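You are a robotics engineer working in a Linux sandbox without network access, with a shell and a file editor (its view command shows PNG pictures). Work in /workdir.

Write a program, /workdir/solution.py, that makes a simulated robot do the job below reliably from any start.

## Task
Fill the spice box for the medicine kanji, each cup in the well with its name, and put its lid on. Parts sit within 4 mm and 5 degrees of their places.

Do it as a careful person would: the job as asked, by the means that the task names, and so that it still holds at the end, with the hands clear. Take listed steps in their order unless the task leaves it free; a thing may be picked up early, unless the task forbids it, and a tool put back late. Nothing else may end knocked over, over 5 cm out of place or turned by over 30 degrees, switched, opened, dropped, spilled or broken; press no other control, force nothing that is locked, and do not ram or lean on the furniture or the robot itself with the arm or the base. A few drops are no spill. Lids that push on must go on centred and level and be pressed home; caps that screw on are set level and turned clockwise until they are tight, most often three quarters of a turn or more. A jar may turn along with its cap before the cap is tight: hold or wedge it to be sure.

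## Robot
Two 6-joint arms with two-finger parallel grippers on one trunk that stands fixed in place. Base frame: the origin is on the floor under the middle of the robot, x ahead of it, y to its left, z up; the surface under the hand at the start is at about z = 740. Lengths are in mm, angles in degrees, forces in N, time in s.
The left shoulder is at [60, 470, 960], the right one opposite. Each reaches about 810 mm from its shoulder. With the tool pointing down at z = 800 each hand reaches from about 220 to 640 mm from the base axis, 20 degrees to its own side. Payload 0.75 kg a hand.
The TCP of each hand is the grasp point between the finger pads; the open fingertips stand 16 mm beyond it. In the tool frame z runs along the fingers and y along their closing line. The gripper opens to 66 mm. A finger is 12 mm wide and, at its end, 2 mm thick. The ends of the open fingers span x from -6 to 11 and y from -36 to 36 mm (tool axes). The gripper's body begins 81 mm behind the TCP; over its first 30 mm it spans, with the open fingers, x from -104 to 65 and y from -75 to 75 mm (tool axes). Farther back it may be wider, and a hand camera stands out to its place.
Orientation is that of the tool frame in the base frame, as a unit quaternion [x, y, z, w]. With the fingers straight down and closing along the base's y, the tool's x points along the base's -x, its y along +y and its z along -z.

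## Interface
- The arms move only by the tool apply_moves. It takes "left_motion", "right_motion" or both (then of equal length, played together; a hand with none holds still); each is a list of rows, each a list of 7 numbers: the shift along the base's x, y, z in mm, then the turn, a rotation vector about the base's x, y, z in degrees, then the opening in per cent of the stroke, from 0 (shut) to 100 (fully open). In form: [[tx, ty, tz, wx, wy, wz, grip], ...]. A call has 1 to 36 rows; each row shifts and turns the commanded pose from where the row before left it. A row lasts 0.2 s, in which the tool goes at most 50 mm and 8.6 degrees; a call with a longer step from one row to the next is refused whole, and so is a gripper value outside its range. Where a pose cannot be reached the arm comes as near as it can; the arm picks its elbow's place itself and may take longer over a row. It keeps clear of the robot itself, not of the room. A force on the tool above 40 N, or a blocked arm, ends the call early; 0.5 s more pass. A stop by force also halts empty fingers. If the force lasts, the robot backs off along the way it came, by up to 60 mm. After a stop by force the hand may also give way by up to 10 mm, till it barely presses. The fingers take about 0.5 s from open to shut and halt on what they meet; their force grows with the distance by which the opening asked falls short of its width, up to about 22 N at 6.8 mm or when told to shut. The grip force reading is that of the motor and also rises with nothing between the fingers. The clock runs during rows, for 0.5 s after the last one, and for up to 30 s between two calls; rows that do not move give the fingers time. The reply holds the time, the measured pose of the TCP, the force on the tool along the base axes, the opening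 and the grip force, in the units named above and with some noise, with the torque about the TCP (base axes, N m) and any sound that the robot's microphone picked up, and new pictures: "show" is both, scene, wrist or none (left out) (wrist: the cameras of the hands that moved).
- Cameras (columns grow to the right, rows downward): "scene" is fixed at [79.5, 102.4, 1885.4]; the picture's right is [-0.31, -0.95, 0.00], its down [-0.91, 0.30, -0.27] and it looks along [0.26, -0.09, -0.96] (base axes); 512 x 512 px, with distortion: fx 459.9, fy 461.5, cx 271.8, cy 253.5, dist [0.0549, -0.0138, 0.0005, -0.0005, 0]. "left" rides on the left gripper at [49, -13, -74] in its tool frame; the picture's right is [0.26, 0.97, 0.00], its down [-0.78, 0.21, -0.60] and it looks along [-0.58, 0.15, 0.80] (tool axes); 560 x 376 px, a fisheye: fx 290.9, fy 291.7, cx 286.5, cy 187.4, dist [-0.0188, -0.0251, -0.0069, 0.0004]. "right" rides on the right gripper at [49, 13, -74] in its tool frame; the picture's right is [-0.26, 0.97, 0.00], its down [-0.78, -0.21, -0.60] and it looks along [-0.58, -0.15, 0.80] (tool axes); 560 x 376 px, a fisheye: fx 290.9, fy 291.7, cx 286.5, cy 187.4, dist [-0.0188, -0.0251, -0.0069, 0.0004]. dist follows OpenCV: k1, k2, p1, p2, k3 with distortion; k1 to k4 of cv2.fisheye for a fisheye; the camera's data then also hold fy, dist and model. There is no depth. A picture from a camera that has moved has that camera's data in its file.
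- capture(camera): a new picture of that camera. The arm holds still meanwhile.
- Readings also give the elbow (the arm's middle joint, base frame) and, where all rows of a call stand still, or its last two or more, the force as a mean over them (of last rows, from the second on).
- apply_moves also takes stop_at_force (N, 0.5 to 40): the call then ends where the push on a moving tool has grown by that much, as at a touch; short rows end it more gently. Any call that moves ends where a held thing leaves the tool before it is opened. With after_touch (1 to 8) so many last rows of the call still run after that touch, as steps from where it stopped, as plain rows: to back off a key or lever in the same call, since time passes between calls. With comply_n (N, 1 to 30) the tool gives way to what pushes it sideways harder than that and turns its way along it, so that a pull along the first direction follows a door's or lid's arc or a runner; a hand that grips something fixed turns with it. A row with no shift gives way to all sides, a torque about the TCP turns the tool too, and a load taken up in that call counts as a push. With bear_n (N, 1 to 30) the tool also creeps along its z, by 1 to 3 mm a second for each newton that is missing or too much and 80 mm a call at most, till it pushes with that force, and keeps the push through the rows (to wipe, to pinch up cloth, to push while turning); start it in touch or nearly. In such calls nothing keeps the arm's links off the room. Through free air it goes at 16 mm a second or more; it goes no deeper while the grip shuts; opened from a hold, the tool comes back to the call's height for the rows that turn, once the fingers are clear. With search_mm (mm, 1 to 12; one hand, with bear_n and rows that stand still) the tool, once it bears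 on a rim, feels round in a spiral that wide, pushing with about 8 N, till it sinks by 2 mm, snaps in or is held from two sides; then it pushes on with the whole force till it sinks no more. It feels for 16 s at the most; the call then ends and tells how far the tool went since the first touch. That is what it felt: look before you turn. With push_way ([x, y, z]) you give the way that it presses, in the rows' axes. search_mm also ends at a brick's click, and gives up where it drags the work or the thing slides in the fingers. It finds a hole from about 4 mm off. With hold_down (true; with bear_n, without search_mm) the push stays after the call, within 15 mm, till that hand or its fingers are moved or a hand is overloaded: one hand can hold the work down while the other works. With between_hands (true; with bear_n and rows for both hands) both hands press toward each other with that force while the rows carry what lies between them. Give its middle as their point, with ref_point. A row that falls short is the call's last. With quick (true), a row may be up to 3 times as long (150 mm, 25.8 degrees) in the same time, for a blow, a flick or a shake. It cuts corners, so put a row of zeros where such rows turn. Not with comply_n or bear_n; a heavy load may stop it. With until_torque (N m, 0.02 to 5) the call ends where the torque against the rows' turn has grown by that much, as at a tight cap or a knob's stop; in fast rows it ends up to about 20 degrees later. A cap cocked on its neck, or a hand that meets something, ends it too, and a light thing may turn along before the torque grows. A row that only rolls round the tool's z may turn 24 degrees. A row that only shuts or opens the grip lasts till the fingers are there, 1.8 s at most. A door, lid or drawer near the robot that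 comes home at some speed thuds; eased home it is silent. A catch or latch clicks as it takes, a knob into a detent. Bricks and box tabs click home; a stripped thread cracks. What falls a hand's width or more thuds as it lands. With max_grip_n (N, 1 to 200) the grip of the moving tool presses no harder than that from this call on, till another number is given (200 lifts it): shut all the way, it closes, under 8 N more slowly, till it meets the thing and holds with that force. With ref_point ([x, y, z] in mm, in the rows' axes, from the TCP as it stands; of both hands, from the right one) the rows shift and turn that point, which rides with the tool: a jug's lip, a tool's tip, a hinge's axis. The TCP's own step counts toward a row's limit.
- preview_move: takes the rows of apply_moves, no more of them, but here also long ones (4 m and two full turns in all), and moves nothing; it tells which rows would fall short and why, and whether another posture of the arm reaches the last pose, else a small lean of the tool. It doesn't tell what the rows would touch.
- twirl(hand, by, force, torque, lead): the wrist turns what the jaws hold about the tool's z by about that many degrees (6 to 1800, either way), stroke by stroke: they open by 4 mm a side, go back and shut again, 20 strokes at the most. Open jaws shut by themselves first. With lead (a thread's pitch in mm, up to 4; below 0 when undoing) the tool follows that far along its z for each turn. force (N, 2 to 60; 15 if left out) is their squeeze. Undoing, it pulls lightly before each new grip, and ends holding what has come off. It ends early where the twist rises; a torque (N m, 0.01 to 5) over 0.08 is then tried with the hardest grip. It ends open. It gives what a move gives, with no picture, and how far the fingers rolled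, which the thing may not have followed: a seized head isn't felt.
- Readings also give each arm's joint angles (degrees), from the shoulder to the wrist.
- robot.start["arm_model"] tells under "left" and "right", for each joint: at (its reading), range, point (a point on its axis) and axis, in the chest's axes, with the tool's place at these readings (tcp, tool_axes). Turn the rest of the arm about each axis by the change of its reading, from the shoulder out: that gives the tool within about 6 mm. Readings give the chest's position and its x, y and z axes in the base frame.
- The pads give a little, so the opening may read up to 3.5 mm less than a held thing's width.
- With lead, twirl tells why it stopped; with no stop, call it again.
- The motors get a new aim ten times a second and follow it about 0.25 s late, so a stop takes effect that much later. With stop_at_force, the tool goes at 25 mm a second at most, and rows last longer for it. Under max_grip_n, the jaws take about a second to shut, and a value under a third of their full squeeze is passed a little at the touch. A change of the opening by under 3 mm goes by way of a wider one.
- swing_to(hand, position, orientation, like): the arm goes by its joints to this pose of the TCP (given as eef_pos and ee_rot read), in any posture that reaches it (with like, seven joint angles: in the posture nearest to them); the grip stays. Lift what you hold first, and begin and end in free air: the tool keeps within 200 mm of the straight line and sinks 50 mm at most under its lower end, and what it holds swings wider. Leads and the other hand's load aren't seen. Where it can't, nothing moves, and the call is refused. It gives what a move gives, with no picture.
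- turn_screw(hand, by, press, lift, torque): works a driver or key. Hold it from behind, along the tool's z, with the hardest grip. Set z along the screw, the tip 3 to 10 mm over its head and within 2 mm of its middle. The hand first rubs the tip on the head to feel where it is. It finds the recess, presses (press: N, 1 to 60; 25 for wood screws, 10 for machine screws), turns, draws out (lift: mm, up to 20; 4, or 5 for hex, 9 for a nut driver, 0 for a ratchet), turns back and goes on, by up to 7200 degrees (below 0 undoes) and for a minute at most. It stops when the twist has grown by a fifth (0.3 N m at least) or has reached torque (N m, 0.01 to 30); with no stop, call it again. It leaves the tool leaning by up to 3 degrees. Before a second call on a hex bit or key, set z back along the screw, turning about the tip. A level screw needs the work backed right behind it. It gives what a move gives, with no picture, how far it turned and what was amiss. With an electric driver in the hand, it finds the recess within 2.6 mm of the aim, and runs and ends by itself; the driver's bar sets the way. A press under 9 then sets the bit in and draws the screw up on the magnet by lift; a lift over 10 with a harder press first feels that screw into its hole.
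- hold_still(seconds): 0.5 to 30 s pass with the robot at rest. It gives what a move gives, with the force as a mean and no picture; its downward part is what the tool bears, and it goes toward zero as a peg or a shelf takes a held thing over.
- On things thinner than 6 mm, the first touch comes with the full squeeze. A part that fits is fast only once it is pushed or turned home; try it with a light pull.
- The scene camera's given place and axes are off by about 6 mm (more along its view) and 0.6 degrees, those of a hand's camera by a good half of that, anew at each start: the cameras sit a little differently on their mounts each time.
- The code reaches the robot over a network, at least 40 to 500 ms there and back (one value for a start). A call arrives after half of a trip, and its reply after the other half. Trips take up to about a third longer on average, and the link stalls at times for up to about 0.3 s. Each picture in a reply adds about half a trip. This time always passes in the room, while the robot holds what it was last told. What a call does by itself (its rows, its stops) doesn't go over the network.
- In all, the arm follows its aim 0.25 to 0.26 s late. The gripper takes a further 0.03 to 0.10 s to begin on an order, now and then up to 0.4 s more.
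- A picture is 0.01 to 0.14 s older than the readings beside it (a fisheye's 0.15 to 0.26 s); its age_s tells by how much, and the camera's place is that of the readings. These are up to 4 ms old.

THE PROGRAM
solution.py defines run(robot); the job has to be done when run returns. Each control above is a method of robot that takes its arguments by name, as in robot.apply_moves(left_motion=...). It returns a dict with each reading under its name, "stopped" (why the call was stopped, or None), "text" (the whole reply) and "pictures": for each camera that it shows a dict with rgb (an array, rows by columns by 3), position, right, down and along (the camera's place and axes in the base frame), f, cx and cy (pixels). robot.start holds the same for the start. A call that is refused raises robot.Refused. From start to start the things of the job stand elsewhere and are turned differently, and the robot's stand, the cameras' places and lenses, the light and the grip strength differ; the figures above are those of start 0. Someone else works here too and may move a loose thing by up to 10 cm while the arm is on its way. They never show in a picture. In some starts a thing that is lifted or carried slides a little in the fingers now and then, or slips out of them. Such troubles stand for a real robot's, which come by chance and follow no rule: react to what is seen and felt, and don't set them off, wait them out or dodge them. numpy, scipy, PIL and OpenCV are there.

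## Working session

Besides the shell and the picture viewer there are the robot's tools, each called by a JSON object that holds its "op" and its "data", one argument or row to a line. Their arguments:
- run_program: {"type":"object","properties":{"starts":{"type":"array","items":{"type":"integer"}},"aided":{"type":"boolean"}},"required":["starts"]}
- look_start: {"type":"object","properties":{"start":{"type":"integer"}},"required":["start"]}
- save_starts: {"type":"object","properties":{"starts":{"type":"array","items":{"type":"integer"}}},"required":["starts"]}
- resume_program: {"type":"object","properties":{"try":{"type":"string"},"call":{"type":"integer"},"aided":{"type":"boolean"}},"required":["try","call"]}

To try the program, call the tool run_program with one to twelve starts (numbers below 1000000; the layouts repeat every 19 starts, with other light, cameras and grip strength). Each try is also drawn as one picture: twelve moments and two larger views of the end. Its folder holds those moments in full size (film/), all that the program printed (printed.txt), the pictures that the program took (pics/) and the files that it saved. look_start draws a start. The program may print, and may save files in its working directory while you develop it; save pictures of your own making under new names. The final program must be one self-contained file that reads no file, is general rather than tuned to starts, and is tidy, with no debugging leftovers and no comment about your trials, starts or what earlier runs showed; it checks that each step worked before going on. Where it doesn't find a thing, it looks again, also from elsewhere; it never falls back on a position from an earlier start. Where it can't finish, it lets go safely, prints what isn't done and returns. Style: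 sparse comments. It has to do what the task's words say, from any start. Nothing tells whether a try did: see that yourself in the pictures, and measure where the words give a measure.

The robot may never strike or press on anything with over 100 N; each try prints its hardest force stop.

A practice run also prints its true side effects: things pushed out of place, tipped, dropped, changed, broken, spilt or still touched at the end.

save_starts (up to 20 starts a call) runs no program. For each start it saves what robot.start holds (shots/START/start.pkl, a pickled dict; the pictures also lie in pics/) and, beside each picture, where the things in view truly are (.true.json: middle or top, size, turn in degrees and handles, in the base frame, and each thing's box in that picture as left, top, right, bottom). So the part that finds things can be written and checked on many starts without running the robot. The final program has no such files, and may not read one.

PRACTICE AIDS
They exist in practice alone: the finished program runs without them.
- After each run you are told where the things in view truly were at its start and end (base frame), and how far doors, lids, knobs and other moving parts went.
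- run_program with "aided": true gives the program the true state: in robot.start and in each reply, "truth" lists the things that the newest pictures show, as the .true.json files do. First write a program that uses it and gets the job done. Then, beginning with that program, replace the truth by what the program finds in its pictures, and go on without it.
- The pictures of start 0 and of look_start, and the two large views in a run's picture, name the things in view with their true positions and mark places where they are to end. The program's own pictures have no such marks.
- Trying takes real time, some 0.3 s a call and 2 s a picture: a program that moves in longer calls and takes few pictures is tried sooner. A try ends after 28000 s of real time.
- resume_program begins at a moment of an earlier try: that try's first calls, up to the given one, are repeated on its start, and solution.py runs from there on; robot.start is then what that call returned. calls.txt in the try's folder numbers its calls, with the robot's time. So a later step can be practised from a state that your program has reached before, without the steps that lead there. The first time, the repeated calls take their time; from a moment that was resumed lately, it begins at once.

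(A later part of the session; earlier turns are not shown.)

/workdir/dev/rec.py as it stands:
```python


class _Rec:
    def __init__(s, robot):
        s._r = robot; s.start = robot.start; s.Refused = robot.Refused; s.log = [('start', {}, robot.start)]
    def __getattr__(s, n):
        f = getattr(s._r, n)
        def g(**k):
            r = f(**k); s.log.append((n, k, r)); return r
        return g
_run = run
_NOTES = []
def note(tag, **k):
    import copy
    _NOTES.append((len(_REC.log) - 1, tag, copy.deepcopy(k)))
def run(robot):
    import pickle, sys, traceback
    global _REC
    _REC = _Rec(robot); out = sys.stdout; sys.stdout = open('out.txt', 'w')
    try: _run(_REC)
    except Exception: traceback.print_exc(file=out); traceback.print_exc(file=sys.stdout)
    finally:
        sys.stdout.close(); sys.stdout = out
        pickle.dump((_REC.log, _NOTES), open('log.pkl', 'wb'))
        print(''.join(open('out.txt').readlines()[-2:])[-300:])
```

```bash
cd /workdir; ls; wc -l src/*.py; cat dev/mk.sh; cat dev/x7.py
```

```text
__pycache__
dev
pics
runs
shots
solution.py
src
start0
v
  149 src/a_head.py
  288 src/b_view.py
  224 src/c_arm.py
  150 src/d_world.py
  377 src/e_job.py
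  124 src/f_rescue.py
  112 src/g_lid.py
   15 src/h_run.py
 1439 total
#!/bin/bash
# usage: mk.sh extra.py...
cd /workdir; cat src/[a-y]_*.py "$@" > dev/lib.py; cat dev/lib.py dev/rec.py > solution.py; python3 -m py_compile solution.py
def run(robot):
    np.set_printoptions(precision=1, suppress=True, linewidth=200)
    robot = _Dropper(robot); job = resumed(robot); arm = job.right
    press = job.press_lid_on; sits = job.lid_sits; plan = list(PLAN)
    def say(tag):
        T = truth_now(robot); t, b = T.get('spice box lid'), T.get('spice box')
        print(tag, t and (t['centre'], t['tilt']), b and b['centre']); note('truth', lid=t, box=b)
    def odd_press(held):
        if not plan: return press(held)
        kind, v = plan.pop(0); print('PLAN', kind, v)
        if kind == 'drop':
            rot = hand_rot(arm.bearing(job.box), 5); goal = job.box - rot @ held + 54 * UP
            way = unit(at_height(goal - arm.pos, 0)); end = goal - way * v
            drop(robot, arm, [(at_height(arm.pos, goal[2]), arm.rot), (end, rot)], 2)
            robot.hold_still(seconds=1); say('DROP'); raise Trouble('dropped')
        box = job.box
        if kind == 'off':
            job.box = box + np.r_[v, 0]
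            try: press(held)
            finally: job.box = box
        if kind == 'raw':
            goal, rot = job.carry_lid(box + np.r_[v, 0], held); arm.move((goal - 12 * UP, rot), step=4); print('  raw', arm.pos - goal); job.leave_lid()
    def odd_sits():
        say('TRUE'); ok = sits(); print('SITS', ok); return ok and not plan
    job.press_lid_on, job.lid_sits = odd_press, odd_sits
    job.persist(job.cover, lambda: job.covered, 2 * len(PLAN) + 4, 'lid')
    print('done\n')
PLAN = [('off', [0, 0]), ('raw', [4, 0]), ('off', [0, -5]), ('drop', 150), ('drop', 40), ('raw', [-3, 8]), ('off', [-40, 50]), ('off', [0, 0])]
```

```bash
cd /workdir; cat src/a_head.py src/b_view.py
```

```text
"""Fill the spice box: each cup into the well with its name, then the lid."""
from collections import namedtuple

import cv2
import numpy as np
from scipy import ndimage
from scipy.optimize import least_squares, linear_sum_assignment
from scipy.spatial.transform import Rotation

UP = np.array([0.0, 0.0, 1.0])
TABLE = 740.0

# Shapes in mm. The box's frame has its origin in the middle of its top face.
BOX_TOP, BOX_R, STEP_R, STEP_H = TABLE + 40, 108.0, 99.0, 10.0
WELL_R, WELL_DEPTH, WELL_PITCH, CHAMFER, LABEL_R = 26.1, 27.0, 68.0, 1.5, 23.8
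CUP_R, CUP_H, CUP_WALL = 24.4, 46.0, 0.8
LID_H, GROOVE_R, KNOB, KNOB_AXES = 38.5, 79.2, 60.0 * UP, np.array([14.3, 14.3, 10.3])
CUP_TOP, SEATED = TABLE + CUP_H + 2, CUP_H - WELL_DEPTH
OPEN, CLEAR, FRONT = 66.0, TABLE + 126, 540.0
PINCH, PINCH_DEPTH, KNOB_PINCH = np.array([2.5, 0.0, 9.0]), 16.0, np.array([2.5, 0.0, 2.0])
FINGER = np.array([[-22.0, 5.2, -45], [-2.0, 0.2, 15.5], [7.8, 0.6, 16.6], [16.3, 18.3, -25]])

# Points of the open hand, with how much it matters if they touch something.
HAND = np.array([[x, side * y, z, weight] for side in (1, -1) for x, y, z, weight in (
    [(-3, 36, 15, 2), (9, 36, 15, 2), (3, 41, 0, 0.3), (-10, 40, -15, 0.2), (16, 51, -25, 0.2), (25, 60, -50, 1), (70, 25, -62, 1)]
    + [(x, y, -81, 1) for x in (-104, -60, 0, 65) for y in (20, 65)])], float)

# The leaflet's order: the middle well, then the others clockwise.
ORDER = ["turmeric", "ginger", "cress", "cumin", "cardamom", "fenugreek", "pepper"]
WELLS = np.array([[0.0, 0.0, 0.0]] + [[WELL_PITCH * np.cos(a), -WELL_PITCH * np.sin(a), 0.0]
                                      for a in np.arange(6) * np.pi / 3])
DOT = np.array([-7.4, 4.0, -WELL_DEPTH])
SPICES = {"turmeric": (232, 187, 80), "ginger": (238, 230, 208), "cress": (170, 98, 85), "cumin": (155, 126, 92),
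          "cardamom": (153, 177, 111), "fenugreek": (224, 175, 102), "pepper": (80, 74, 74),
          "chilli": (232, 95, 88), "mustard": (112, 91, 88)}
# Close up: log of red and of blue over green, log of green, log of the grain.
CLOSE_UP = np.array([[0.26, -0.88, 5.21, 0.5], [0.03, -0.11, 5.45, 0.1], [0.58, -0.15, 4.5, 1.0], [0.21, -0.33, 4.9, 1.25],
                     [-0.12, -0.51, 5.1, 2.25], [0.34, -0.66, 4.85, 1.4], [0.1, -0.02, 4.2, 2.3],
                     [1.0, -0.1, 4.4, 0.6], [0.22, -0.03, 4.4, 1.6]])
CASTS = np.array([[red, 0, blue] for red in np.arange(-7, 8) * 0.02 for blue in np.arange(-5, 6) * 0.035])

SLANTS = [(tilt, 360 * k / n) for tilt, n in ((0, 1), (20, 6), (42, 12), (66, 18), (90, 24)) for k in range(n if tilt < 90 else n // 2)]

Fit = namedtuple("Fit", "pos rot quality cov")
Shot = namedtuple("Shot", "picture joints width")


class Trouble(Exception):
    """A step failed."""


class GiveUp(Exception):
    """The job cannot be finished."""


def attempt(step, *args):
    try:
        step(*args)
    except Trouble as trouble:
        print(trouble)
        note('trouble', text=str(trouble))  #D
        return False
    return True


# ---------------------------------------------------------------- geometry

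def norm(v):
    return np.linalg.norm(v, axis=-1)


def unit(v):
    return v / (norm(v)[..., None] + 1e-12)


def turn(degrees):
    return Rotation.from_rotvec(degrees, degrees=True).as_matrix()


def turned(rot):
    return Rotation.from_matrix(rot).as_rotvec(degrees=True)


def heading(v):
    return np.degrees(np.arctan2(v[1], v[0]))


def at_height(point, z):
    return np.array([point[0], point[1], z], float)


def level(rot):
    return turn(UP * heading(rot[:, 0]))


def tilt_of(axis):
    return np.degrees(np.arctan2(norm(axis[:2]), axis[2]))


def tipped(tilt, towards):
    return turn(UP * towards) @ turn([0, tilt, 0])


def axis_rot(axis):
    return tipped(tilt_of(axis), heading(axis))


def hand_rot(yaw, lean):
    """The fingers point down and lean towards yaw; they close along a level line."""
    return turn(UP * yaw) @ turn([0, -lean, 0]) @ np.diag([-1.0, 1.0, -1.0])


def level_grid(centre, half, step):
    ticks = [np.arange(-size, size + 1e-6, step) for size in np.broadcast_to(half, 2)]
    return centre + np.stack(np.meshgrid(*ticks, [0.0], indexing="ij"), -1)[:, :, 0]


def circle(centre, radius, n=48):
    """Points of a level circle with their tangents, as n rows of six."""
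    a = np.arange(n) * 2 * np.pi / n
    out = np.stack([np.cos(a), np.sin(a), 0 * a], 1)
    return np.hstack([centre + radius * out, np.cross(UP, out)])


def segment(a, b, n):
    u = (np.arange(n)[:, None] + 0.5) / n
    return np.hstack([a + u * (b - a), np.tile(unit(b - a), (n, 1))])


def cylinder(top, radius, height, rot=np.eye(3)):
    rings = [circle(-UP * depth, radius, 24)[:, :3] for depth in (0, height / 2, height)]
    return np.vstack(rings) @ rot.T + top



def resting_height(axis):
    """How far a cup's middle lies over its lowest point."""
    return CUP_R * norm(axis[..., :2]) + CUP_H / 2 * abs(axis[..., 2])


def hand_for(place, rot, held):
    """Where the hand is when the cup that it holds has its foot at place."""
    return place - rot @ (held[0] - held[1] @ UP * CUP_H)


def upright(rot, held):
    """The hand's turn near rot that keeps what it holds level."""
    tilt = np.degrees(np.cross(rot @ held[1] @ UP, UP))
    return turn(tilt) @ rot if norm(tilt) > 2.5 else rot

# ---------------------------------------------------------------- pictures

def sample(image, uv):
    """The image's values at pixel places of any shape."""
    flat = uv.reshape(-1, 2).astype(np.float32)
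    rows = np.pad(flat, ((0, -len(flat) % 256), (0, 0))).reshape(-1, 256, 2)
    values = cv2.remap(image, rows, None, cv2.INTER_LINEAR)
    return values.reshape(-1, *image.shape[2:])[:len(flat)].reshape(uv.shape[:-1] + image.shape[2:])


class View:
    """A picture with its camera, and a mask of the pixels that may be used."""

    def __init__(self, picture):
        self.rgb = picture["rgb"].astype(np.float32)
        self.pos = np.array(picture["position"], float)
        self.rot = turn(turned(np.array([picture["right"], picture["down"], picture["along"]]).T))
        self.focal = np.array([picture["f"], picture["fy"]])
        self.centre = np.array([picture["cx"], picture["cy"]])
        self.dist = np.array(picture["dist"])
        self.fisheye = picture["model"] == "fisheye"
        root = np.sqrt(self.rgb / 255 + 0.02)
        red, green, blue = root.transpose(2, 0, 1)
        self.tones = cv2.GaussianBlur(np.dstack([root.mean(2), 2.5 * (red - green), 2 * (green - blue)]), (0, 0), 0.7)
        self.free = np.zeros(self.rgb.shape[:2], np.float32)
        self.free[2:-2, 2:-2] = 1
        if self.fisheye:
            rows, cols = np.indices(self.free.shape)
            self.free[np.hypot(cols - self.centre[0], rows - self.centre[1]) > 0.95 * self.focal[0]] = 0

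    def project(self, points):
        p, k = (points - self.pos) @ self.rot, self.dist
        if self.fisheye:
            r = norm(p[..., :2]) + 1e-9
            angle = np.minimum(np.arctan2(r, p[..., 2]), 1.35)
            bent = angle * np.polyval([k[3], k[2], k[1], k[0], 1], angle ** 2)
            return p[..., :2] * (bent / r)[..., None] * self.focal + self.centre
        x, y = np.moveaxis(np.clip(p[..., :2] / np.maximum(p[..., 2:], 1), -1.2, 1.2), -1, 0)
        r2 = x * x + y * y
        gain = np.polyval([k[4], k[1], k[0], 1], r2)
        return np.stack([x * gain + 2 * k[2] * x * y + k[3] * (r2 + 2 * x * x),
                         y * gain + 2 * k[3] * x * y + k[2] * (r2 + 2 * y * y)], -1) * self.focal + self.centre

    def hide(self, points, margin=3):
        hull = cv2.convexHull(np.round(self.project(points)).astype(np.int32))
        cv2.fillConvexPoly(self.free, hull, 0)
        cv2.polylines(self.free, [hull], True, 0, 2 * margin)

    def sees(self, points):
        return sample(self.free, self.project(points)) > 0.99

    def outline(self, points, tangents):
        """Where a contour lies in the picture, and its normals there."""
        uv = self.project(points)
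        along = unit(self.project(points + 0.1 * tangents) - uv)
        return uv, np.stack([along[..., 1], -along[..., 0]], -1)

    def edges(self, uv, normals, reach):
        """The best edge within reach along each normal, with a weight."""
        steps = np.arange(-reach - 1, reach + 1.01, 0.5)
        line = uv[:, None] + steps[:, None] * normals[:, None]
        tones, free = sample(self.tones, line), sample(self.free, line) > 0.99
        slope = norm(tones[:, 2:] - tones[:, :-2]) * (free[:, 2:] & free[:, :-2])
        before, here, after, steps = slope[:, :-2], slope[:, 1:-1], slope[:, 2:], steps[2:-2]
        peak = (here > before) & (here >= after) & (before > 0) & (after > 0)
        merit = peak * np.sqrt(here) * np.exp(-0.8 * (steps / reach) ** 2)
        best = np.arange(len(uv)), merit.argmax(1)
        a, b, c = before[best], here[best], after[best]
        shift = steps[best[1]] + np.clip(0.25 * (a - c) / np.minimum(a - 2 * b + c, -1e-9), -0.5, 0.5)
        return uv + shift[:, None] * normals, peak[best] * np.clip(b / 0.04, 0, 1)

    def fit(self, contour, pos, rot, spread, reaches=(6, 4, 3, 2, 2), least=25):
        """Fit a body's pose to the picture's edges.

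        contour(eye) gives its visible edges as seen from eye, in its own frame; spread is how far
        the pose may be off (mm and degrees). The quality is the share of the edges in view that fit.
        """
        prior, total = np.diag(1.0 / np.square(spread)), np.zeros(6)
        for reach in reaches:
            model = contour((self.pos - pos) @ rot)
            uv, normals = self.outline(model[:, :3] @ rot.T + pos, model[:, 3:] @ rot.T)
            found, weight = self.edges(uv, normals, reach)
            for _ in range(4):
                arms = model[:, :3] @ rot.T
                uv = self.project(arms + pos)
                miss = ((found - uv) * normals).sum(1)
                shift = ((self.project(arms + pos + 0.01 * np.eye(3)[:, None]) - uv) * normals).sum(2).T / 0.01
                jac = np.hstack([shift, np.radians(np.cross(arms, shift))])
                trust = weight / (1 + (miss / max(0.6, reach / 4)) ** 2) * 0.5
                cov = np.linalg.inv(jac.T * trust @ jac + prior)
                step = cov @ (jac.T @ (trust * miss) - prior @ total)
                pos, rot, total = pos + step[:3], turn(step[3:]) @ rot, total + step
        visible = (sample(self.free, uv) > 0.99).sum()
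        return Fit(pos, rot, (weight * (abs(miss) < 1.0)).sum() / max(visible, least), cov)

    def rings(self, grid, radius):
        """How well a ring of this radius matches the edges round each cell of a grid."""
        uv, radius = self.project(grid), radius / norm(grid[0, 1] - grid[0, 0])
        tones = cv2.GaussianBlur(sample(self.tones, uv), (0, 0), 0.8)
        free = cv2.erode(sample(self.free, uv), np.ones((3, 3))) > 0.99
        gx, gy = np.gradient(tones, axis=(0, 1))
        xx, xy, yy = (gx * gx).sum(2), (gx * gy).sum(2), (gy * gy).sum(2)
        gain = free / (xx + yy + 0.015 ** 2)
        ticks = np.arange(-int(radius) - 3, int(radius) + 4)
        x, y = np.meshgrid(ticks, ticks, indexing="ij")
        ring, angle = np.exp(-0.5 * (np.hypot(x, y) - radius) ** 2), 2 * np.arctan2(y, x)
        return sum(cv2.filter2D(part * gain, -1, ring * wave / ring.sum(), borderType=cv2.BORDER_CONSTANT)
                   for part, wave in ((xx - yy, np.cos(angle)), (2 * xy, np.sin(angle))))

    def edge_maps(self):
        """For each of twelve normals, how plainly an edge across it runs near each pixel."""
        gy, gx = np.gradient(self.tones, axis=(0, 1))
        xx, xy, yy = (gx * gx).sum(2), (gx * gy).sum(2), (gy * gy).sum(2)
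        strength, maps = (xx + yy) / (xx + yy + 0.015 ** 2) * cv2.erode(self.free, np.ones((3, 3))), []
        for a in np.arange(12) * np.pi / 12:
            share = (xx * np.cos(a) ** 2 + xy * np.sin(2 * a) + yy * np.sin(a) ** 2) / (xx + yy + 1e-9)
            maps.append(cv2.GaussianBlur(cv2.dilate(share ** 6 * strength, np.ones((4, 4))), (0, 0), 1.2))
        return ((maps - 0.7 * np.mean(maps, 0)) * self.free).astype(np.float32)


def finger_edges(width):
    parts = []
    for side in (1, -1):
        corners = (FINGER + [0, width / 2, 0]) * [1, side, 1]
        parts += [segment(corners[i], corners[i + 1], n) * np.repeat([1, side], 3)
                  for i, n in enumerate((30, 6, 24))]
    return np.vstack(parts)


def finger_hulls(width):
    blade = np.vstack([FINGER[1:3], [[-30, 7.2, -70], [20.4, 27, -45], [20, 5, -45], [0, 32, -70]]])
    root = np.array([[x, y, z] for x, z in ((19, -38), (27, -47), (30, -60), (20, -75), (-15, -70))
                     for y in (5, 29)])
    for side in (1, -1):
        for corners in (blade, root):
            corners = (corners + [0, width / 2, 0]) * [1, side, 1]
            yield np.vstack([corners, ((corners[:, None] + corners) / 2).reshape(-1, 3)])


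def rim_edges(eye, n=72):
    """A cup's rim; on the near side its inner edge shows. A cup's frame lies in the middle of its mouth."""
    rim = circle(np.zeros(3), CUP_R, n)
    near = rim[:, :3] @ eye > CUP_R ** 2
    rim[near, :3] *= 1 - CUP_WALL / CUP_R * (eye[2] > 0)
    return rim[near | (eye[2] > 0)]


def wall_edges(eye, radius, top, bottom, n):
    """The two sides and the visible foot of an upright cylinder."""
    foot = circle(bottom * UP, radius, n)
    parts = [foot[(foot[:, :2] @ eye[:2] > radius ** 2) | (eye[2] < bottom)]]
    if norm(eye[:2]) > 1.2 * radius:
        for way in (1, -1):
            side = turn(UP * (heading(eye) + way * np.degrees(np.arccos(radius / norm(eye[:2])))))[:, 0] * radius
            parts.append(segment(side + (bottom + 2) * UP, side + (top - 2) * UP, 12))
    return np.vstack(parts)


def cup_edges(eye):
    return np.vstack([rim_edges(eye), wall_edges(eye, CUP_R, 0, 0.8 - CUP_H, 72)])


def barrel_edges(eye):
    """The outline of a cup in any pose, about its middle."""
    flip = np.array([1, 1, 1 if eye[2] > 0 else -1] * 2)
    end = circle(CUP_H / 2 * UP, CUP_R, 60)
    if abs(eye[2]) < CUP_H / 2:
        end = end[end[:, :2] @ eye[:2] > CUP_R ** 2]
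    return np.vstack([end, wall_edges(eye * flip[:3], CUP_R, CUP_H / 2, -CUP_H / 2, 60)]) * flip


def lid_edges(eye):
    """The lid's frame lies in the middle of its lower rim."""
    sight = (eye - KNOB) / KNOB_AXES
    across = unit(np.cross(sight, [1.0, 0.01, 0]))
    knob = circle(UP / norm(sight), np.sqrt(1 - norm(sight) ** -2), 32).reshape(-1, 3)
    knob = (knob @ [across, np.cross(unit(sight), across), unit(sight)] * KNOB_AXES).reshape(-1, 6) + np.r_[KNOB, 0, 0, 0]
    top = circle(LID_H * UP, BOX_R - 1.2, 96)
    return np.vstack([knob, circle((LID_H + 2) * UP, GROOVE_R, 96), top[top[:, :2] @ eye[:2] < BOX_R ** 2],
                      wall_edges(eye, BOX_R, LID_H, 0, 96)])


def box_edges(eye, cups=None):
    """The mouths and labels of the empty wells, and the rims of the cups (well: top) in the others."""
    cups, parts = cups or {}, [np.zeros((0, 6))]
    for well in np.delete(WELLS, list(cups), 0):
        mouth = circle(well - UP * CHAMFER, WELL_R)
        out = unit(mouth[:, :3] - (well - UP * CHAMFER))
        masked = ((eye - mouth[:, :3]) * (out - UP)).sum(1) > 0
        mouth[masked, :3] += CHAMFER * (out[masked] + UP)
        label = circle(well - UP * WELL_DEPTH, LABEL_R, 24)
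        crossing = label[:, :3] + (eye - label[:, :3]) * WELL_DEPTH / (eye[2] + WELL_DEPTH)
        parts += [mouth, label[norm(crossing - well) < WELL_R - 3]]
    edges = np.vstack(parts)
    for top in cups.values():
        rays = eye - edges[:, :3]
        for height in (SEATED / 2, SEATED):
            passing = edges[:, :3] + rays * (height - edges[:, 2:3]) / rays[:, 2:]
            clear = norm((passing - top)[:, :2]) > CUP_R + 2
            edges, rays = edges[clear], rays[clear]
    return np.vstack([edges] + [rim_edges(eye - top, 36) + np.r_[top, 0, 0, 0] for top in cups.values()])


def search_box(view, near, half, yaws=range(0, 60, 3), filled=(), pitches=(0,)):
    """The best match of the seven wells, or of the cups in them, within half of near."""
    step, best = 1.5, (-1.0, None, None)
    for pitch in pitches:
        nod = turn(pitch * unit(np.cross(near - view.pos, UP)))
        grid = (level_grid(at_height(near, BOX_TOP), half + BOX_R, step) - view.pos) @ nod.T + view.pos
        mouths = cv2.dilate(view.rings(grid, WELL_R), np.ones((3, 3)))
        rims = cv2.dilate(view.rings(grid + SEATED * UP, CUP_R), np.ones((3, 3))) if filled else None
        for yaw in yaws:
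            cells = WELLS @ turn(UP * yaw).T / step
            score = sum(cv2.warpAffine(rims if i in filled else mouths, np.float32([[1, 0, -col], [0, 1, -row]]),
                                       mouths.shape) for i, (row, col, _) in enumerate(cells)) / len(WELLS)
            cell = np.unravel_index(score.argmax(), score.shape)
            if score[cell] > best[0]:
                best = score[cell], grid[cell], nod @ turn(UP * yaw)
    return best


def label_match(view, pos, rot):
    """How well the wells' dots show the spices' colours if the box lies so."""
    eye, match = (view.pos - pos) @ rot, 0.0
    for well, name in zip(WELLS, ORDER):
        colours = []
        for radii in ((2, 5), (10,)):
            points = np.vstack([circle(well + DOT, radius, 16)[:, :3] for radius in radii])
            crossing = points + (eye - points) * WELL_DEPTH / (eye[2] + WELL_DEPTH)
            points = points[norm(crossing - well) < WELL_R - 2] @ rot.T + pos
            points = points[view.sees(points)] if len(points) else points
            if len(points) > 7:
                colours.append(np.log(np.median(sample(view.rgb, view.project(points)), 0) + 10))
        if len(colours) == 2:
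            seen, wanted = colours[0] - colours[1], np.log(np.array(SPICES[name]) / 245)
            seen, wanted = seen - 0.7 * seen.mean(), wanted - 0.7 * wanted.mean()
            match += (seen @ unit(wanted) - 2 * norm(np.cross(seen, unit(wanted)))) / (norm(seen) + 0.1)
    return match


def search_cup(view, near, half):
    """The best fit of a standing cup's rim within half of near."""
    grid = level_grid(near, half + CUP_R + 5, 1.0)
    score = view.rings(grid, CUP_R) * (norm(grid - near) < half)
    top = grid[np.unravel_index(score.argmax(), score.shape)]
    return view.fit(rim_edges, top, np.eye(3), [4, 4, 4, 0.7, 0.7, 0.1], (5, 4, 3, 2, 2))


def search_lid(view, guesses):
    """The best fit of the lid near one of some guesses (place, turn, how far off, how many degrees off)."""
    peaks = []
    for near, rot, half, slack in guesses:
        plane = level_grid(np.zeros(3), half + BOX_R + 10, 2.0)
        score = sum(view.rings((plane + height * UP) @ rot.T + near, radius)
                    for height, radius in ((LID_H, BOX_R - 1), (LID_H + 2, GROOVE_R), (KNOB[2], KNOB_AXES[0])))
        score = cv2.blur(score, (3, 3)) * (norm(plane) < half)
        for _ in range(3):
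            middle = plane[np.unravel_index(score.argmax(), score.shape)]
            peaks.append((score.max(), rot @ middle + near, rot, [6, 6, 3 + slack, slack, slack, 0.1]))
            score[norm(plane - middle) < 10] = 0
    peaks.sort(key=lambda peak: -peak[0])
    return max([view.fit(lid_edges, *peak[1:], (10, 8, 6, 4, 3, 2, 2), 150) for peak in peaks[:8]], key=lambda fit: fit.quality)


def spice_costs(view, top):
    """How badly a cup's colour fits each spice under each colour cast; None where it is hidden."""
    disc = np.vstack([circle(top - 7 * UP, radius, 16)[:, :3] for radius in (3, 6, 9, 12)])
    pixels = sample(view.rgb, view.project(disc))[view.sees(disc)]
    if len(pixels) < 30:
        return None
    gains = np.arange(-0.6, 0.7, 0.04)
    wanted = np.log(list(SPICES.values())) + CASTS[:, None] + gains[:, None, None, None]
    red, green, blue = np.moveaxis(np.minimum(wanted, np.log(254)) - np.log(np.median(pixels, 0) + 1), -1, 0)
    costs = ((red - green) / 0.035) ** 2 + ((blue - green) / 0.07) ** 2 + (green / 0.04) ** 2
    return np.minimum((costs + (gains[:, None, None] / 0.2) ** 2).min(0), 40)


def close_costs(view, top, rot=np.eye(3)):
    """How badly the colour and grain of a cup's filling, seen from near by, fit each spice."""
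    patch = level_grid(-8 * UP, 16, 0.5)
    pixels, inside = sample(view.rgb, view.project(patch @ rot.T + top)), norm(patch[..., :2]) < 12
    red, green, blue = np.log(np.median(pixels[inside], 0) + 1)
    light = np.log(pixels[..., 1] + 10)
    grain = np.median(abs(cv2.GaussianBlur(light, (0, 0), 1) - cv2.GaussianBlur(light, (0, 0), 4))[inside])
    seen = [red - green, blue - green, green, np.log(100 * grain + 0.4)]
    note('close', seen=seen)  #D
    return (((seen - CLOSE_UP) / [0.07, 0.08, 0.25, 0.3]) ** 2).sum(1)
```

```bash
cd /workdir; cat src/c_arm.py src/d_world.py
```

```text
# ---------------------------------------------------------------- arms

class Arm:
    """One arm. Poses are true ones: the readings corrected by what its camera has shown."""

    JOINTS = [0, 1, 3, 4, 5, 6]
    PLAY = np.array([0.2, 0.55, 0.35, 0, 0, 0])
    NOTICE = np.array([0.1, 0.3, 0.5, 0, 0, 0])

    def __init__(self, robot, name):
        self.robot, self.name, self.side = robot, name, 1 if name == "left" else -1
        model, chest = robot.start["arm_model"][name], np.array(robot.start["chest position"])
        self.rest, self.limits = np.array(model["at"])[self.JOINTS], np.array(model["range"])[self.JOINTS]
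        self.axes = unit(np.array(model["axis"])[self.JOINTS])
        self.pivots = np.array(model["point"])[self.JOINTS] + chest
        self.rest_pos, self.rest_rot = np.array(model["tcp"]) + chest, turn(turned(np.array(model["tool_axes"]).T))
        self.shoulder = self.pivots[1]
        self.span = norm(np.diff(self.pivots[[1, 2, 4]], axis=0)).sum()
        self.wrist = (self.rest_pos - self.pivots[4]) @ self.rest_rot
        self.camera, self.offsets = np.array([49.0, -13.0 * self.side, -74.0]), np.zeros(6)
        self.mount_shift, self.mount_rot = np.zeros(3), np.eye(3)
        self.way, self.grip, self.parked = np.ones(6), 100.0, False
        self.read(robot.start)
        self.came_from = self.pos

    def forward(self, joints):
        rot, shift, axes, pivots = np.eye(3), np.zeros(3), [], []
        for axis, pivot, joint in zip(self.axes, self.pivots, turn(self.axes * (joints - self.rest)[:, None])):
            axes.append(rot @ axis)
            pivots.append(rot @ pivot + shift)
            rot, shift = rot @ joint, rot @ (pivot - joint @ pivot) + shift
        return rot @ self.rest_pos + shift, rot @ self.rest_rot, np.array(axes), np.array(pivots)

    def inverse(self, pos, rot, joints):
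        for _ in range(40):
            here, facing, axes, pivots = self.forward(joints)
            miss = np.r_[pos - here, 3 * turned(rot @ facing.T)]
            if abs(miss).max() < 0.005:
                break
            jac = np.vstack([np.radians(np.cross(axes, here - pivots)).T, 3 * axes.T])
            step = np.linalg.solve(jac.T @ jac + 1e-3 * np.eye(6), jac.T @ miss)
            joints = joints + step / max(1, abs(step).max() / 20)
        return joints

    def spare_reach(self, pos, rot):
        return self.span - norm(pos - rot @ self.wrist - self.shoulder)

    def bearing(self, point):
        return heading(point[:2] - self.shoulder[:2])

    def swing(self, pos, rot):
        """How far the hand is turned from facing away from the shoulder."""
        return (heading(rot[:, 1]) - self.bearing(pos) + 90) % 360 - 180

    def read(self, reply):
        self.reply, self.width = reply, reply[self.name + "_width"]
        rot = Rotation.from_quat(reply[self.name + "_ee_rot"]).as_matrix()
        seed = np.array(reply[self.name + "_joint angles"])[self.JOINTS]
        self.joints = self.inverse(np.array(reply[self.name + "_eef_pos"]), rot, seed)

    @property
    def pos(self):
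        return self.forward(self.joints + self.offsets)[0]

    @property
    def rot(self):
        return self.forward(self.joints + self.offsets)[1]

    @property
    def holding(self):
        return self.grip == 0 and self.width > 15

    def drive(self, path, still=1, show="none", **options):
        """Follow joint angles row by row; a joint that turns back is first sent across its friction."""
        last, commands, self.came_from = self.joints, [self.joints + self.way * self.PLAY], self.pos
        for joints in path:
            back = (last - joints) * self.way > self.NOTICE
            self.way = np.where(back, -self.way, self.way)
            last = np.where((joints - last) * self.way > 0, joints, last)
            commands.append(joints + self.way * self.PLAY)
        poses, rows = [self.forward(command)[:2] for command in commands], []
        for (pos0, rot0), (pos1, rot1) in zip(poses, poses[1:]):
            step = np.r_[pos1 - pos0, turned(rot1 @ rot0.T)]
            n = int(max(norm(step[:3]) / 49, norm(step[3:]) / 8.5)) + 1
            rows += [[*map(float, step / n), self.grip]] * n
        rows += [[0.0] * 6 + [self.grip]] * still
        while rows:
            part, rows = rows[:36], rows[36:]
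            try:
                self.read(self.robot.apply_moves(**{self.name + "_motion": part}, show="none" if rows else show, **options))
            except self.robot.Refused as refusal:
                raise Trouble(f"a move was refused: {refusal}") from None
            if self.reply["stopped"]:
                raise Trouble(f"the {self.name} arm {self.reply['stopped']}")
            if self.grip == 0 and not self.holding:
                raise Trouble(f"the {self.name} hand is empty")

    def move(self, *poses, step=40.0, **options):
        """Go in straight lines through poses (place, turn)."""
        here, facing, path = self.pos, self.rot, [self.joints + self.offsets]
        for pos, rot in poses:
            twist = turned(rot @ facing.T)
            n = int(np.ceil(max(norm(pos - here) / step, norm(twist) / 7) - 1e-6))
            for u in np.arange(1, n + 1) / n:
                path.append(self.inverse(here + u * (pos - here), turn(u * twist) @ facing, path[-1]))
            here, facing = pos, rot
        self.drive(np.array(path)[1:] - self.offsets, **options)

    def route(self, pos, rot):
        """Poses that lead to this one over the things on the table, and in front of the tall ones behind."""
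        start, end = (at_height(point, max(point[2], CLEAR)) for point in (self.pos, pos))
        ends = [(start, self.rot), (end, rot)]
        between = [(np.r_[FRONT, point[1:]], facing) for point, facing in ends if point[0] > FRONT and abs(start[1] - end[1]) > 100]
        if abs(self.swing(start, self.rot) - self.swing(end, rot)) > 150:
            halfway = (start + end) / 2
            between = [(np.r_[min(halfway[0], FRONT), halfway[1:]], hand_rot(self.bearing(halfway), 5))]
        return [ends[0], *between, ends[1], (pos, rot)]

    def reaches(self, pos, rot):
        """Whether the elbow and the wrist both stay bent at this pose."""
        wrist = pos - rot @ self.wrist - self.shoulder
        upper, lower = norm(np.diff(self.pivots[[1, 2, 4]], axis=0))
        bend = np.arccos(min((wrist @ wrist + lower ** 2 - upper ** 2) / (2 * lower * norm(wrist)), 1))
        forearm = turn(np.degrees(bend) * unit(np.cross(UP, wrist))) @ unit(wrist)
        return self.spare_reach(at_height(pos, CLEAR), rot) > 12 and np.cross(forearm, rot[:, 2]) @ unit(np.cross(UP, wrist)) > 0.38

    def above(self, goal, height):
        """A point of the slanted line down to goal along which no big joint turns back."""
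        out = at_height(goal - self.shoulder, 0)
        slant = np.clip(0.5 - norm(out) / 1750, 0.13, 0.3)
        return goal + height * (UP + slant * unit(out) + 0.15 * self.side * np.cross(UP, unit(out)))

    def hover(self, goal, rot, height):
        """Look from a point of that line, reached from above."""
        self.move((self.above(goal, height + 20), rot), step=25, still=0)
        return self.look((self.above(goal, height), rot), step=12)

    def come_down(self, goal, rot):
        for share in (0.5, 0.6, 1.0):
            self.move((self.pos + share * (goal - self.pos), rot), step=12)

    def set_grip(self, width, **options):
        self.grip = float(np.clip(100 * width / OPEN, 0, 100))
        self.drive([], still=2, **options)

    def viewpoint(self, target, swing, lean, distance, slant=24):
        """A pose in reach from which the camera has target slant degrees off the fingers' line."""
        sight = distance * turn([0, -slant, 0])[:, 2]
        for lean in np.arange(lean, max(lean, 44) + 1, 2):
            rot = hand_rot(self.bearing(target) + swing, lean)
            pos = target - rot @ (self.camera + sight)
            if self.spare_reach(pos, rot) > 15:
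                break
        return pos, rot

    def swung(self, pose, angle):
        """A pose turned about the arm's first axis."""
        return turn(UP * angle) @ (pose[0] - self.shoulder) + self.shoulder, turn(UP * angle) @ pose[1]

    def shoot(self, *poses, **options):
        self.move(*poses, still=2 if poses else 1, show="wrist", **options)
        return Shot(self.reply["pictures"][self.name], self.joints, self.width)

    def look(self, *poses, **options):
        return self.view(self.shoot(*poses, **options))

    def camera_error(self, joints, offsets, mount_rot):
        """The turn and shift from where the camera is said to be to where it is."""
        pos, rot = self.forward(joints)[:2]
        true_pos, true_rot = self.forward(joints + offsets)[:2]
        change = true_rot @ mount_rot @ rot.T
        return change, true_pos + true_rot @ self.mount_shift - change @ pos

    def view(self, shot):
        view = View(shot.picture)
        change, shift = self.camera_error(shot.joints, self.offsets, self.mount_rot)
        view.pos, view.rot = change @ view.pos + shift, change @ view.rot
        pos, rot = self.forward(shot.joints + self.offsets)[:2]
        for hull in finger_hulls(shot.width):
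            view.hide(hull @ rot.T + pos)
        return view

    def find_mount(self, shots):
        """Find how the camera sits from the open fingers, which stay dark in all its pictures."""
        light = np.sort([shot.picture["rgb"].max(2) for shot in shots], 0)[-2:].mean(0)
        view = View(dict(shots[0].picture, rgb=np.dstack([np.clip(light, 60, 170)] * 3)))
        pos, rot = self.forward(shots[0].joints)[:2]
        view.pos, view.rot = (view.pos - pos) @ rot, rot.T @ view.rot
        model, ticks = finger_edges(OPEN), np.arange(-10.0, 11.0)
        shifts = np.stack(np.meshgrid(ticks, ticks, ticks), -1).reshape(-1, 3)
        uv, normals = view.project(model[:, :3] + shifts[:, None]), view.outline(model[:, :3], model[:, 3:])[1]
        sides = [sample(view.tones[..., 0], uv + way * normals).sum(1) for way in (2.5, -2.5)]
        best = shifts[abs(sides[0] - sides[1]).argmax()]
        fit = view.fit(lambda eye: model, best, np.eye(3), [4] * 3 + [0.3] * 3)
        self.mount_shift, self.mount_rot = -fit.pos @ fit.rot, fit.rot.T
        return fit.quality > 0.7

    def sighting(self, shot, fit):
        """A fit of the box as the uncorrected readings place it, with its weights."""
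        change, shift = self.camera_error(shot.joints, self.offsets, self.mount_rot)
        cov = fit.cov + np.diag([0.5] * 3 + [0.15] * 3) ** 2
        return shot.joints, (fit.pos - shift) @ change, change.T @ fit.rot, np.linalg.cholesky(np.linalg.inv(cov)).T

    def calibrate(self, sightings):
        """Fit the joints' offsets so that all sightings show one level box; returns its pose and the worst miss."""
        def poses(x):
            for joints, pos, rot, weights in sightings:
                change, shift = self.camera_error(joints, x[:6], self.mount_rot)
                yield change @ pos + shift, change @ rot, weights

        def misses(x):
            rows = []
            for pos, rot, weights in poses(x):
                wells = np.round((heading(rot[:, 0]) - x[8]) / 60)
                twist = turned(rot @ turn(-UP * (x[8] + 60 * wells)))
                rows.append(weights @ np.r_[pos - at_height(x[6:8], BOX_TOP), twist])
            return np.concatenate(rows + [x[:6] / [0.8, 0.8, 0.8, 2, 2, 3]])

        pos, rot, _ = next(poses(self.offsets))
        fit = least_squares(misses, np.r_[self.offsets, pos[:2], heading(rot[:, 0])], max_nfev=12)
        self.offsets = fit.x[:6]
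        return at_height(fit.x[6:8], BOX_TOP), turn(UP * fit.x[8]), abs(fit.fun[:-6]).max()


# ---------------------------------------------------------------- finding things

class Cup:
    """A standing cup, with how badly it fits each spice: from afar under each colour cast, and close up."""

    def __init__(self, top, costs):
        self.top, self.costs, self.close = top, costs, np.zeros(len(SPICES))


def name_cups(cups, names):
    """The best match of names to cups, all under one colour cast."""
    columns, options = [list(SPICES).index(name) for name in names], []
    costs = np.reshape([cup.costs + cup.close for cup in cups], (-1, len(CASTS), len(SPICES)))
    for index, cast in enumerate(CASTS):
        cost = np.hstack([costs[:, index, columns].T, np.full((len(names), len(names)), 20.0)])
        rows, cols = linear_sum_assignment(cost)
        match = {names[row]: cups[col] for row, col in zip(rows, cols) if col < len(cups)}
        options.append((norm(cast / 0.07) ** 2 + cost[rows, cols].sum(), match))
    return min(options, key=lambda option: option[0])[1]


def spot_cups(views, box):
    """Whatever looks like a cup standing beside the box in several views."""
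    grid = level_grid(np.array([450.0, 130.0, CUP_TOP]), (280, 560), 1.5)
    maps, weights = [], []
    for view in views:
        seen = cv2.blur(view.sees(grid).astype(np.float32), (35, 35))
        maps.append(view.rings(grid, CUP_R))
        weights.append((seen > 0.7) * seen * ((view.pos[2] - CUP_TOP) / norm(grid - view.pos)) ** 3)
    score = sum(cv2.dilate(rings, np.ones((7, 7))) * weight for rings, weight in zip(maps, weights))
    score = cv2.blur(score / (sum(weights) + 0.03), (5, 5))
    score *= (norm(grid - at_height(box, CUP_TOP)) > BOX_R + 15) & (grid[..., 0] < 695)
    cups = []
    while score.max() > 0.42 and len(cups) < 16:
        row, col = np.unravel_index(score.argmax(), score.shape)
        patch, seen = np.s_[max(row - 5, 0):row + 6, max(col - 5, 0):col + 6], []
        for view, rings, weight in zip(views, maps, weights):
            top = grid[patch].reshape(-1, 3)[rings[patch].argmax()]
            trust, costs = weight[row, col] * max(rings[patch].max(), 0) ** 2, spice_costs(view, top)
            if trust > 0 and costs is not None:
                seen.append((top, costs, trust))
        if seen:
            tops, costs, trusts = zip(*seen)
            doubt = 40 * max(0.65 - score[row, col], 0)
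            cups.append(Cup(np.average(tops, 0, trusts), np.average(costs, 0, trusts) + doubt))
            cups[-1].score = round(float(score[row, col]), 2)  #D
        score[norm(grid - grid[row, col]) < 1.7 * CUP_R] = 0
    return cups


def flat_places(views, cups):
    """A grid of places, and at each the height of the bare table or tray if a cup could stand there."""
    grid = level_grid(np.array([400.0, 0.0, TABLE + 2]), 240, 3.0)
    wood, tray = np.zeros((2, *grid.shape[:2]))
    for view in views:
        free = view.free.copy()
        for top in cups:
            view.hide(cylinder(top, CUP_R + 4, CUP_H))
        red, green, blue = np.moveaxis(sample(view.rgb, view.project(grid)), -1, 0)
        seen, view.free = view.sees(grid), free
        wood += seen & (red > 1.15 * green) & (green > 1.15 * blue) & (red > 90)
        tray += seen & (red < 1.15 * green) & (red < 1.35 * blue) & (green > 130)
    wood, tray = (wood > 0) & (wood >= tray / 2), tray > 2 * wood
    for top in cups:
        under = norm(grid - at_height(top, grid[0, 0, 2])) < CUP_R + 14
        around = ndimage.binary_dilation(under, iterations=3) & ~under
        (tray if tray[around].sum() > wood[around].sum() else wood)[under] = True
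    rooms = [3.0 * ndimage.distance_transform_edt(ndimage.binary_closing(kind, iterations=2)) for kind in (wood, tray)]
    grid[..., 2] = np.where(rooms[1] > rooms[0], TABLE + 4, TABLE)
    return grid.reshape(-1, 3), np.maximum(rooms[0], rooms[1] - 8).ravel() - CUP_R



def guess_strays(views, site, floor):
    """The best guesses (middle, axis) for a cup in any pose near site, with its lowest point at floor."""
    axes = np.array([tipped(*slant)[:, 2] for slant in SLANTS])
    ring, end = circle(np.zeros(3), CUP_R, 20), np.r_[CUP_H / 2 * UP, 0, 0, 0]
    model = np.vstack([ring + end, ring[ring[:, 0] > 1] - end] + [segment(ring[i, :3] - end[:3], ring[i, :3] + end[:3], 6) for i in (5, 15)])
    lifts, guesses = (resting_height(axes) - 27)[:, None] * UP, []
    for middle in level_grid(at_height(site, floor + 27), 78, 39).reshape(-1, 3):
        grid, total, weight = level_grid(middle, 21, 3).reshape(-1, 3), 0.0, 0.5
        for view, maps in views:
            facing = axes * np.where(axes @ (view.pos - middle) > 0, 1, -1)[:, None]
            side = unit(np.cross(facing, view.pos - middle))
            frames = np.stack([np.cross(side, facing), side, facing], 1)
            uv, normals = view.outline(model[:, :3] @ frames + middle + lifts[:, None], model[:, 3:] @ frames)
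            bins = np.round(np.arctan2(normals[..., 1], normals[..., 0]) * 12 / np.pi).astype(int) % 12
            stride = [1, view.free.shape[1]]
            pixels = (np.round(view.project(grid)).astype(int) @ stride)[:, None, None] \
                + np.round(uv - view.project(middle)).astype(int) @ stride
            seen = view.free.take(pixels[:, ::4, ::2], mode="clip").mean((1, 2)) * view.sees(grid)
            total = total + maps.take(pixels + bins * view.free.size, mode="clip").mean(2) * (seen > 0.5)[:, None]
            weight = weight + (seen * (seen > 0.5))[:, None]
        cell, k = np.unravel_index((total / weight).argmax(), total.shape)
        guesses.append(((total / weight).max(), grid[cell] + lifts[k], axes[k]))
    return [guess[1:] for guess in sorted(guesses, key=lambda guess: -guess[0])[:5]]


def lettering(view, middle, rot):
    """Summed grain and count of samples at the foot, the waist and the top of a cup's wall."""
    heights = np.arange(-20, 20.1, 0.5)
    wall = (circle(np.zeros(3), CUP_R, 120)[:, None, :3] + heights[:, None] * UP) @ rot.T + middle
    out = circle(np.zeros(3), 1, 120)[:, None, :3] @ rot.T
    seen = (view.sees(wall) & ((unit(view.pos - wall) * out).sum(2) > 0.45))[:, 2:-2]
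    light = np.log(sample(view.rgb, view.project(wall)).mean(2) + 10)
    grain, heights = abs(light[:, 4:] - 2 * light[:, 2:-2] + light[:, :-4]) * seen, heights[2:-2]
    return np.array([(grain[:, band].sum(), seen[:, band].sum()) for band in (heights < -7, abs(heights) < 4, heights > 7)])


def fit_stray(view, middle, axis, box, spread=(2, 2, 1.5, 2, 2, 2), reaches=(5, 3, 2, 2)):
    rot = axis_rot(axis)

    def contour(eye):
        edges = barrel_edges(eye)
        points = edges[:, :3] @ rot.T + middle
        sunk = (points[:, 2] < BOX_TOP - 2) & (norm((points - box)[:, :2]) < STEP_R)
        return edges if sunk.sum() > len(edges) - 20 else edges[~sunk]

    return view.fit(contour, middle, rot, spread, reaches, 90)


def could_lie(middle, axis, box, box_rot):
    """Whether a cup in this pose keeps out of the box's wood, and has something under it."""
    core = (cylinder(middle + 17 * axis, CUP_R - 6, 34, axis_rot(axis)) - box) @ box_rot
    hollow = (norm((core[:, None] - WELLS)[..., :2]).min(1) < WELL_R) & (core[:, 2] > -WELL_DEPTH)
    inside = (norm(core[:, :2]) < STEP_R + 3) & (core[:, 2] < 0) & ~hollow
    afloat = middle[2] - resting_height(axis) > TABLE + 16 and norm((middle - box)[:2]) > BOX_R + 20 and axis[2] < 0.98
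    return not inside.any() and not afloat


def find_stray(views, site, box, box_rot):
    """The best fit of a cup in any pose near site. Its labels, next to the mouth, tell which way up it is."""
    mapped, best = [(view, view.edge_maps()) for view in views], (0.0, site, UP)
    for floor in TABLE + np.array([2, 14, 27, 40, 49, 59]):
        for middle, axis in guess_strays(mapped, site, floor):
            for options in (((4, 4, 3, 6, 6, 6), (7, 5, 4, 3)), ()):
                fits = [fit_stray(view, middle, axis, box, *options) for view in views]
                qualities = np.array([fit.quality for fit in fits])
                middle = np.average([fit.pos for fit in fits], 0, qualities ** 2 + 1e-6)
                axis = unit(np.average([fit.rot[:, 2] for fit in fits], 0, qualities ** 2 + 1e-6))
            grain, count = sum(lettering(view, middle, axis_rot(axis)) for view in views).T
            foot, waist, top = grain / (count + 200)
            labelled = np.clip((abs(top - foot) - waist) / 0.04, 0, 1)
            merit = 0.5 * qualities.mean() + 0.5 * np.sort(qualities)[-2] + 0.25 * labelled
            merit -= 0.3 * (not could_lie(middle, axis, box, box_rot))
            if merit > best[0]:
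                best = merit, middle, axis if top > foot or axis[2] > 0.8 else -axis
                note('merit', q=qualities, l=(foot, waist, top))  #D
    return best
```

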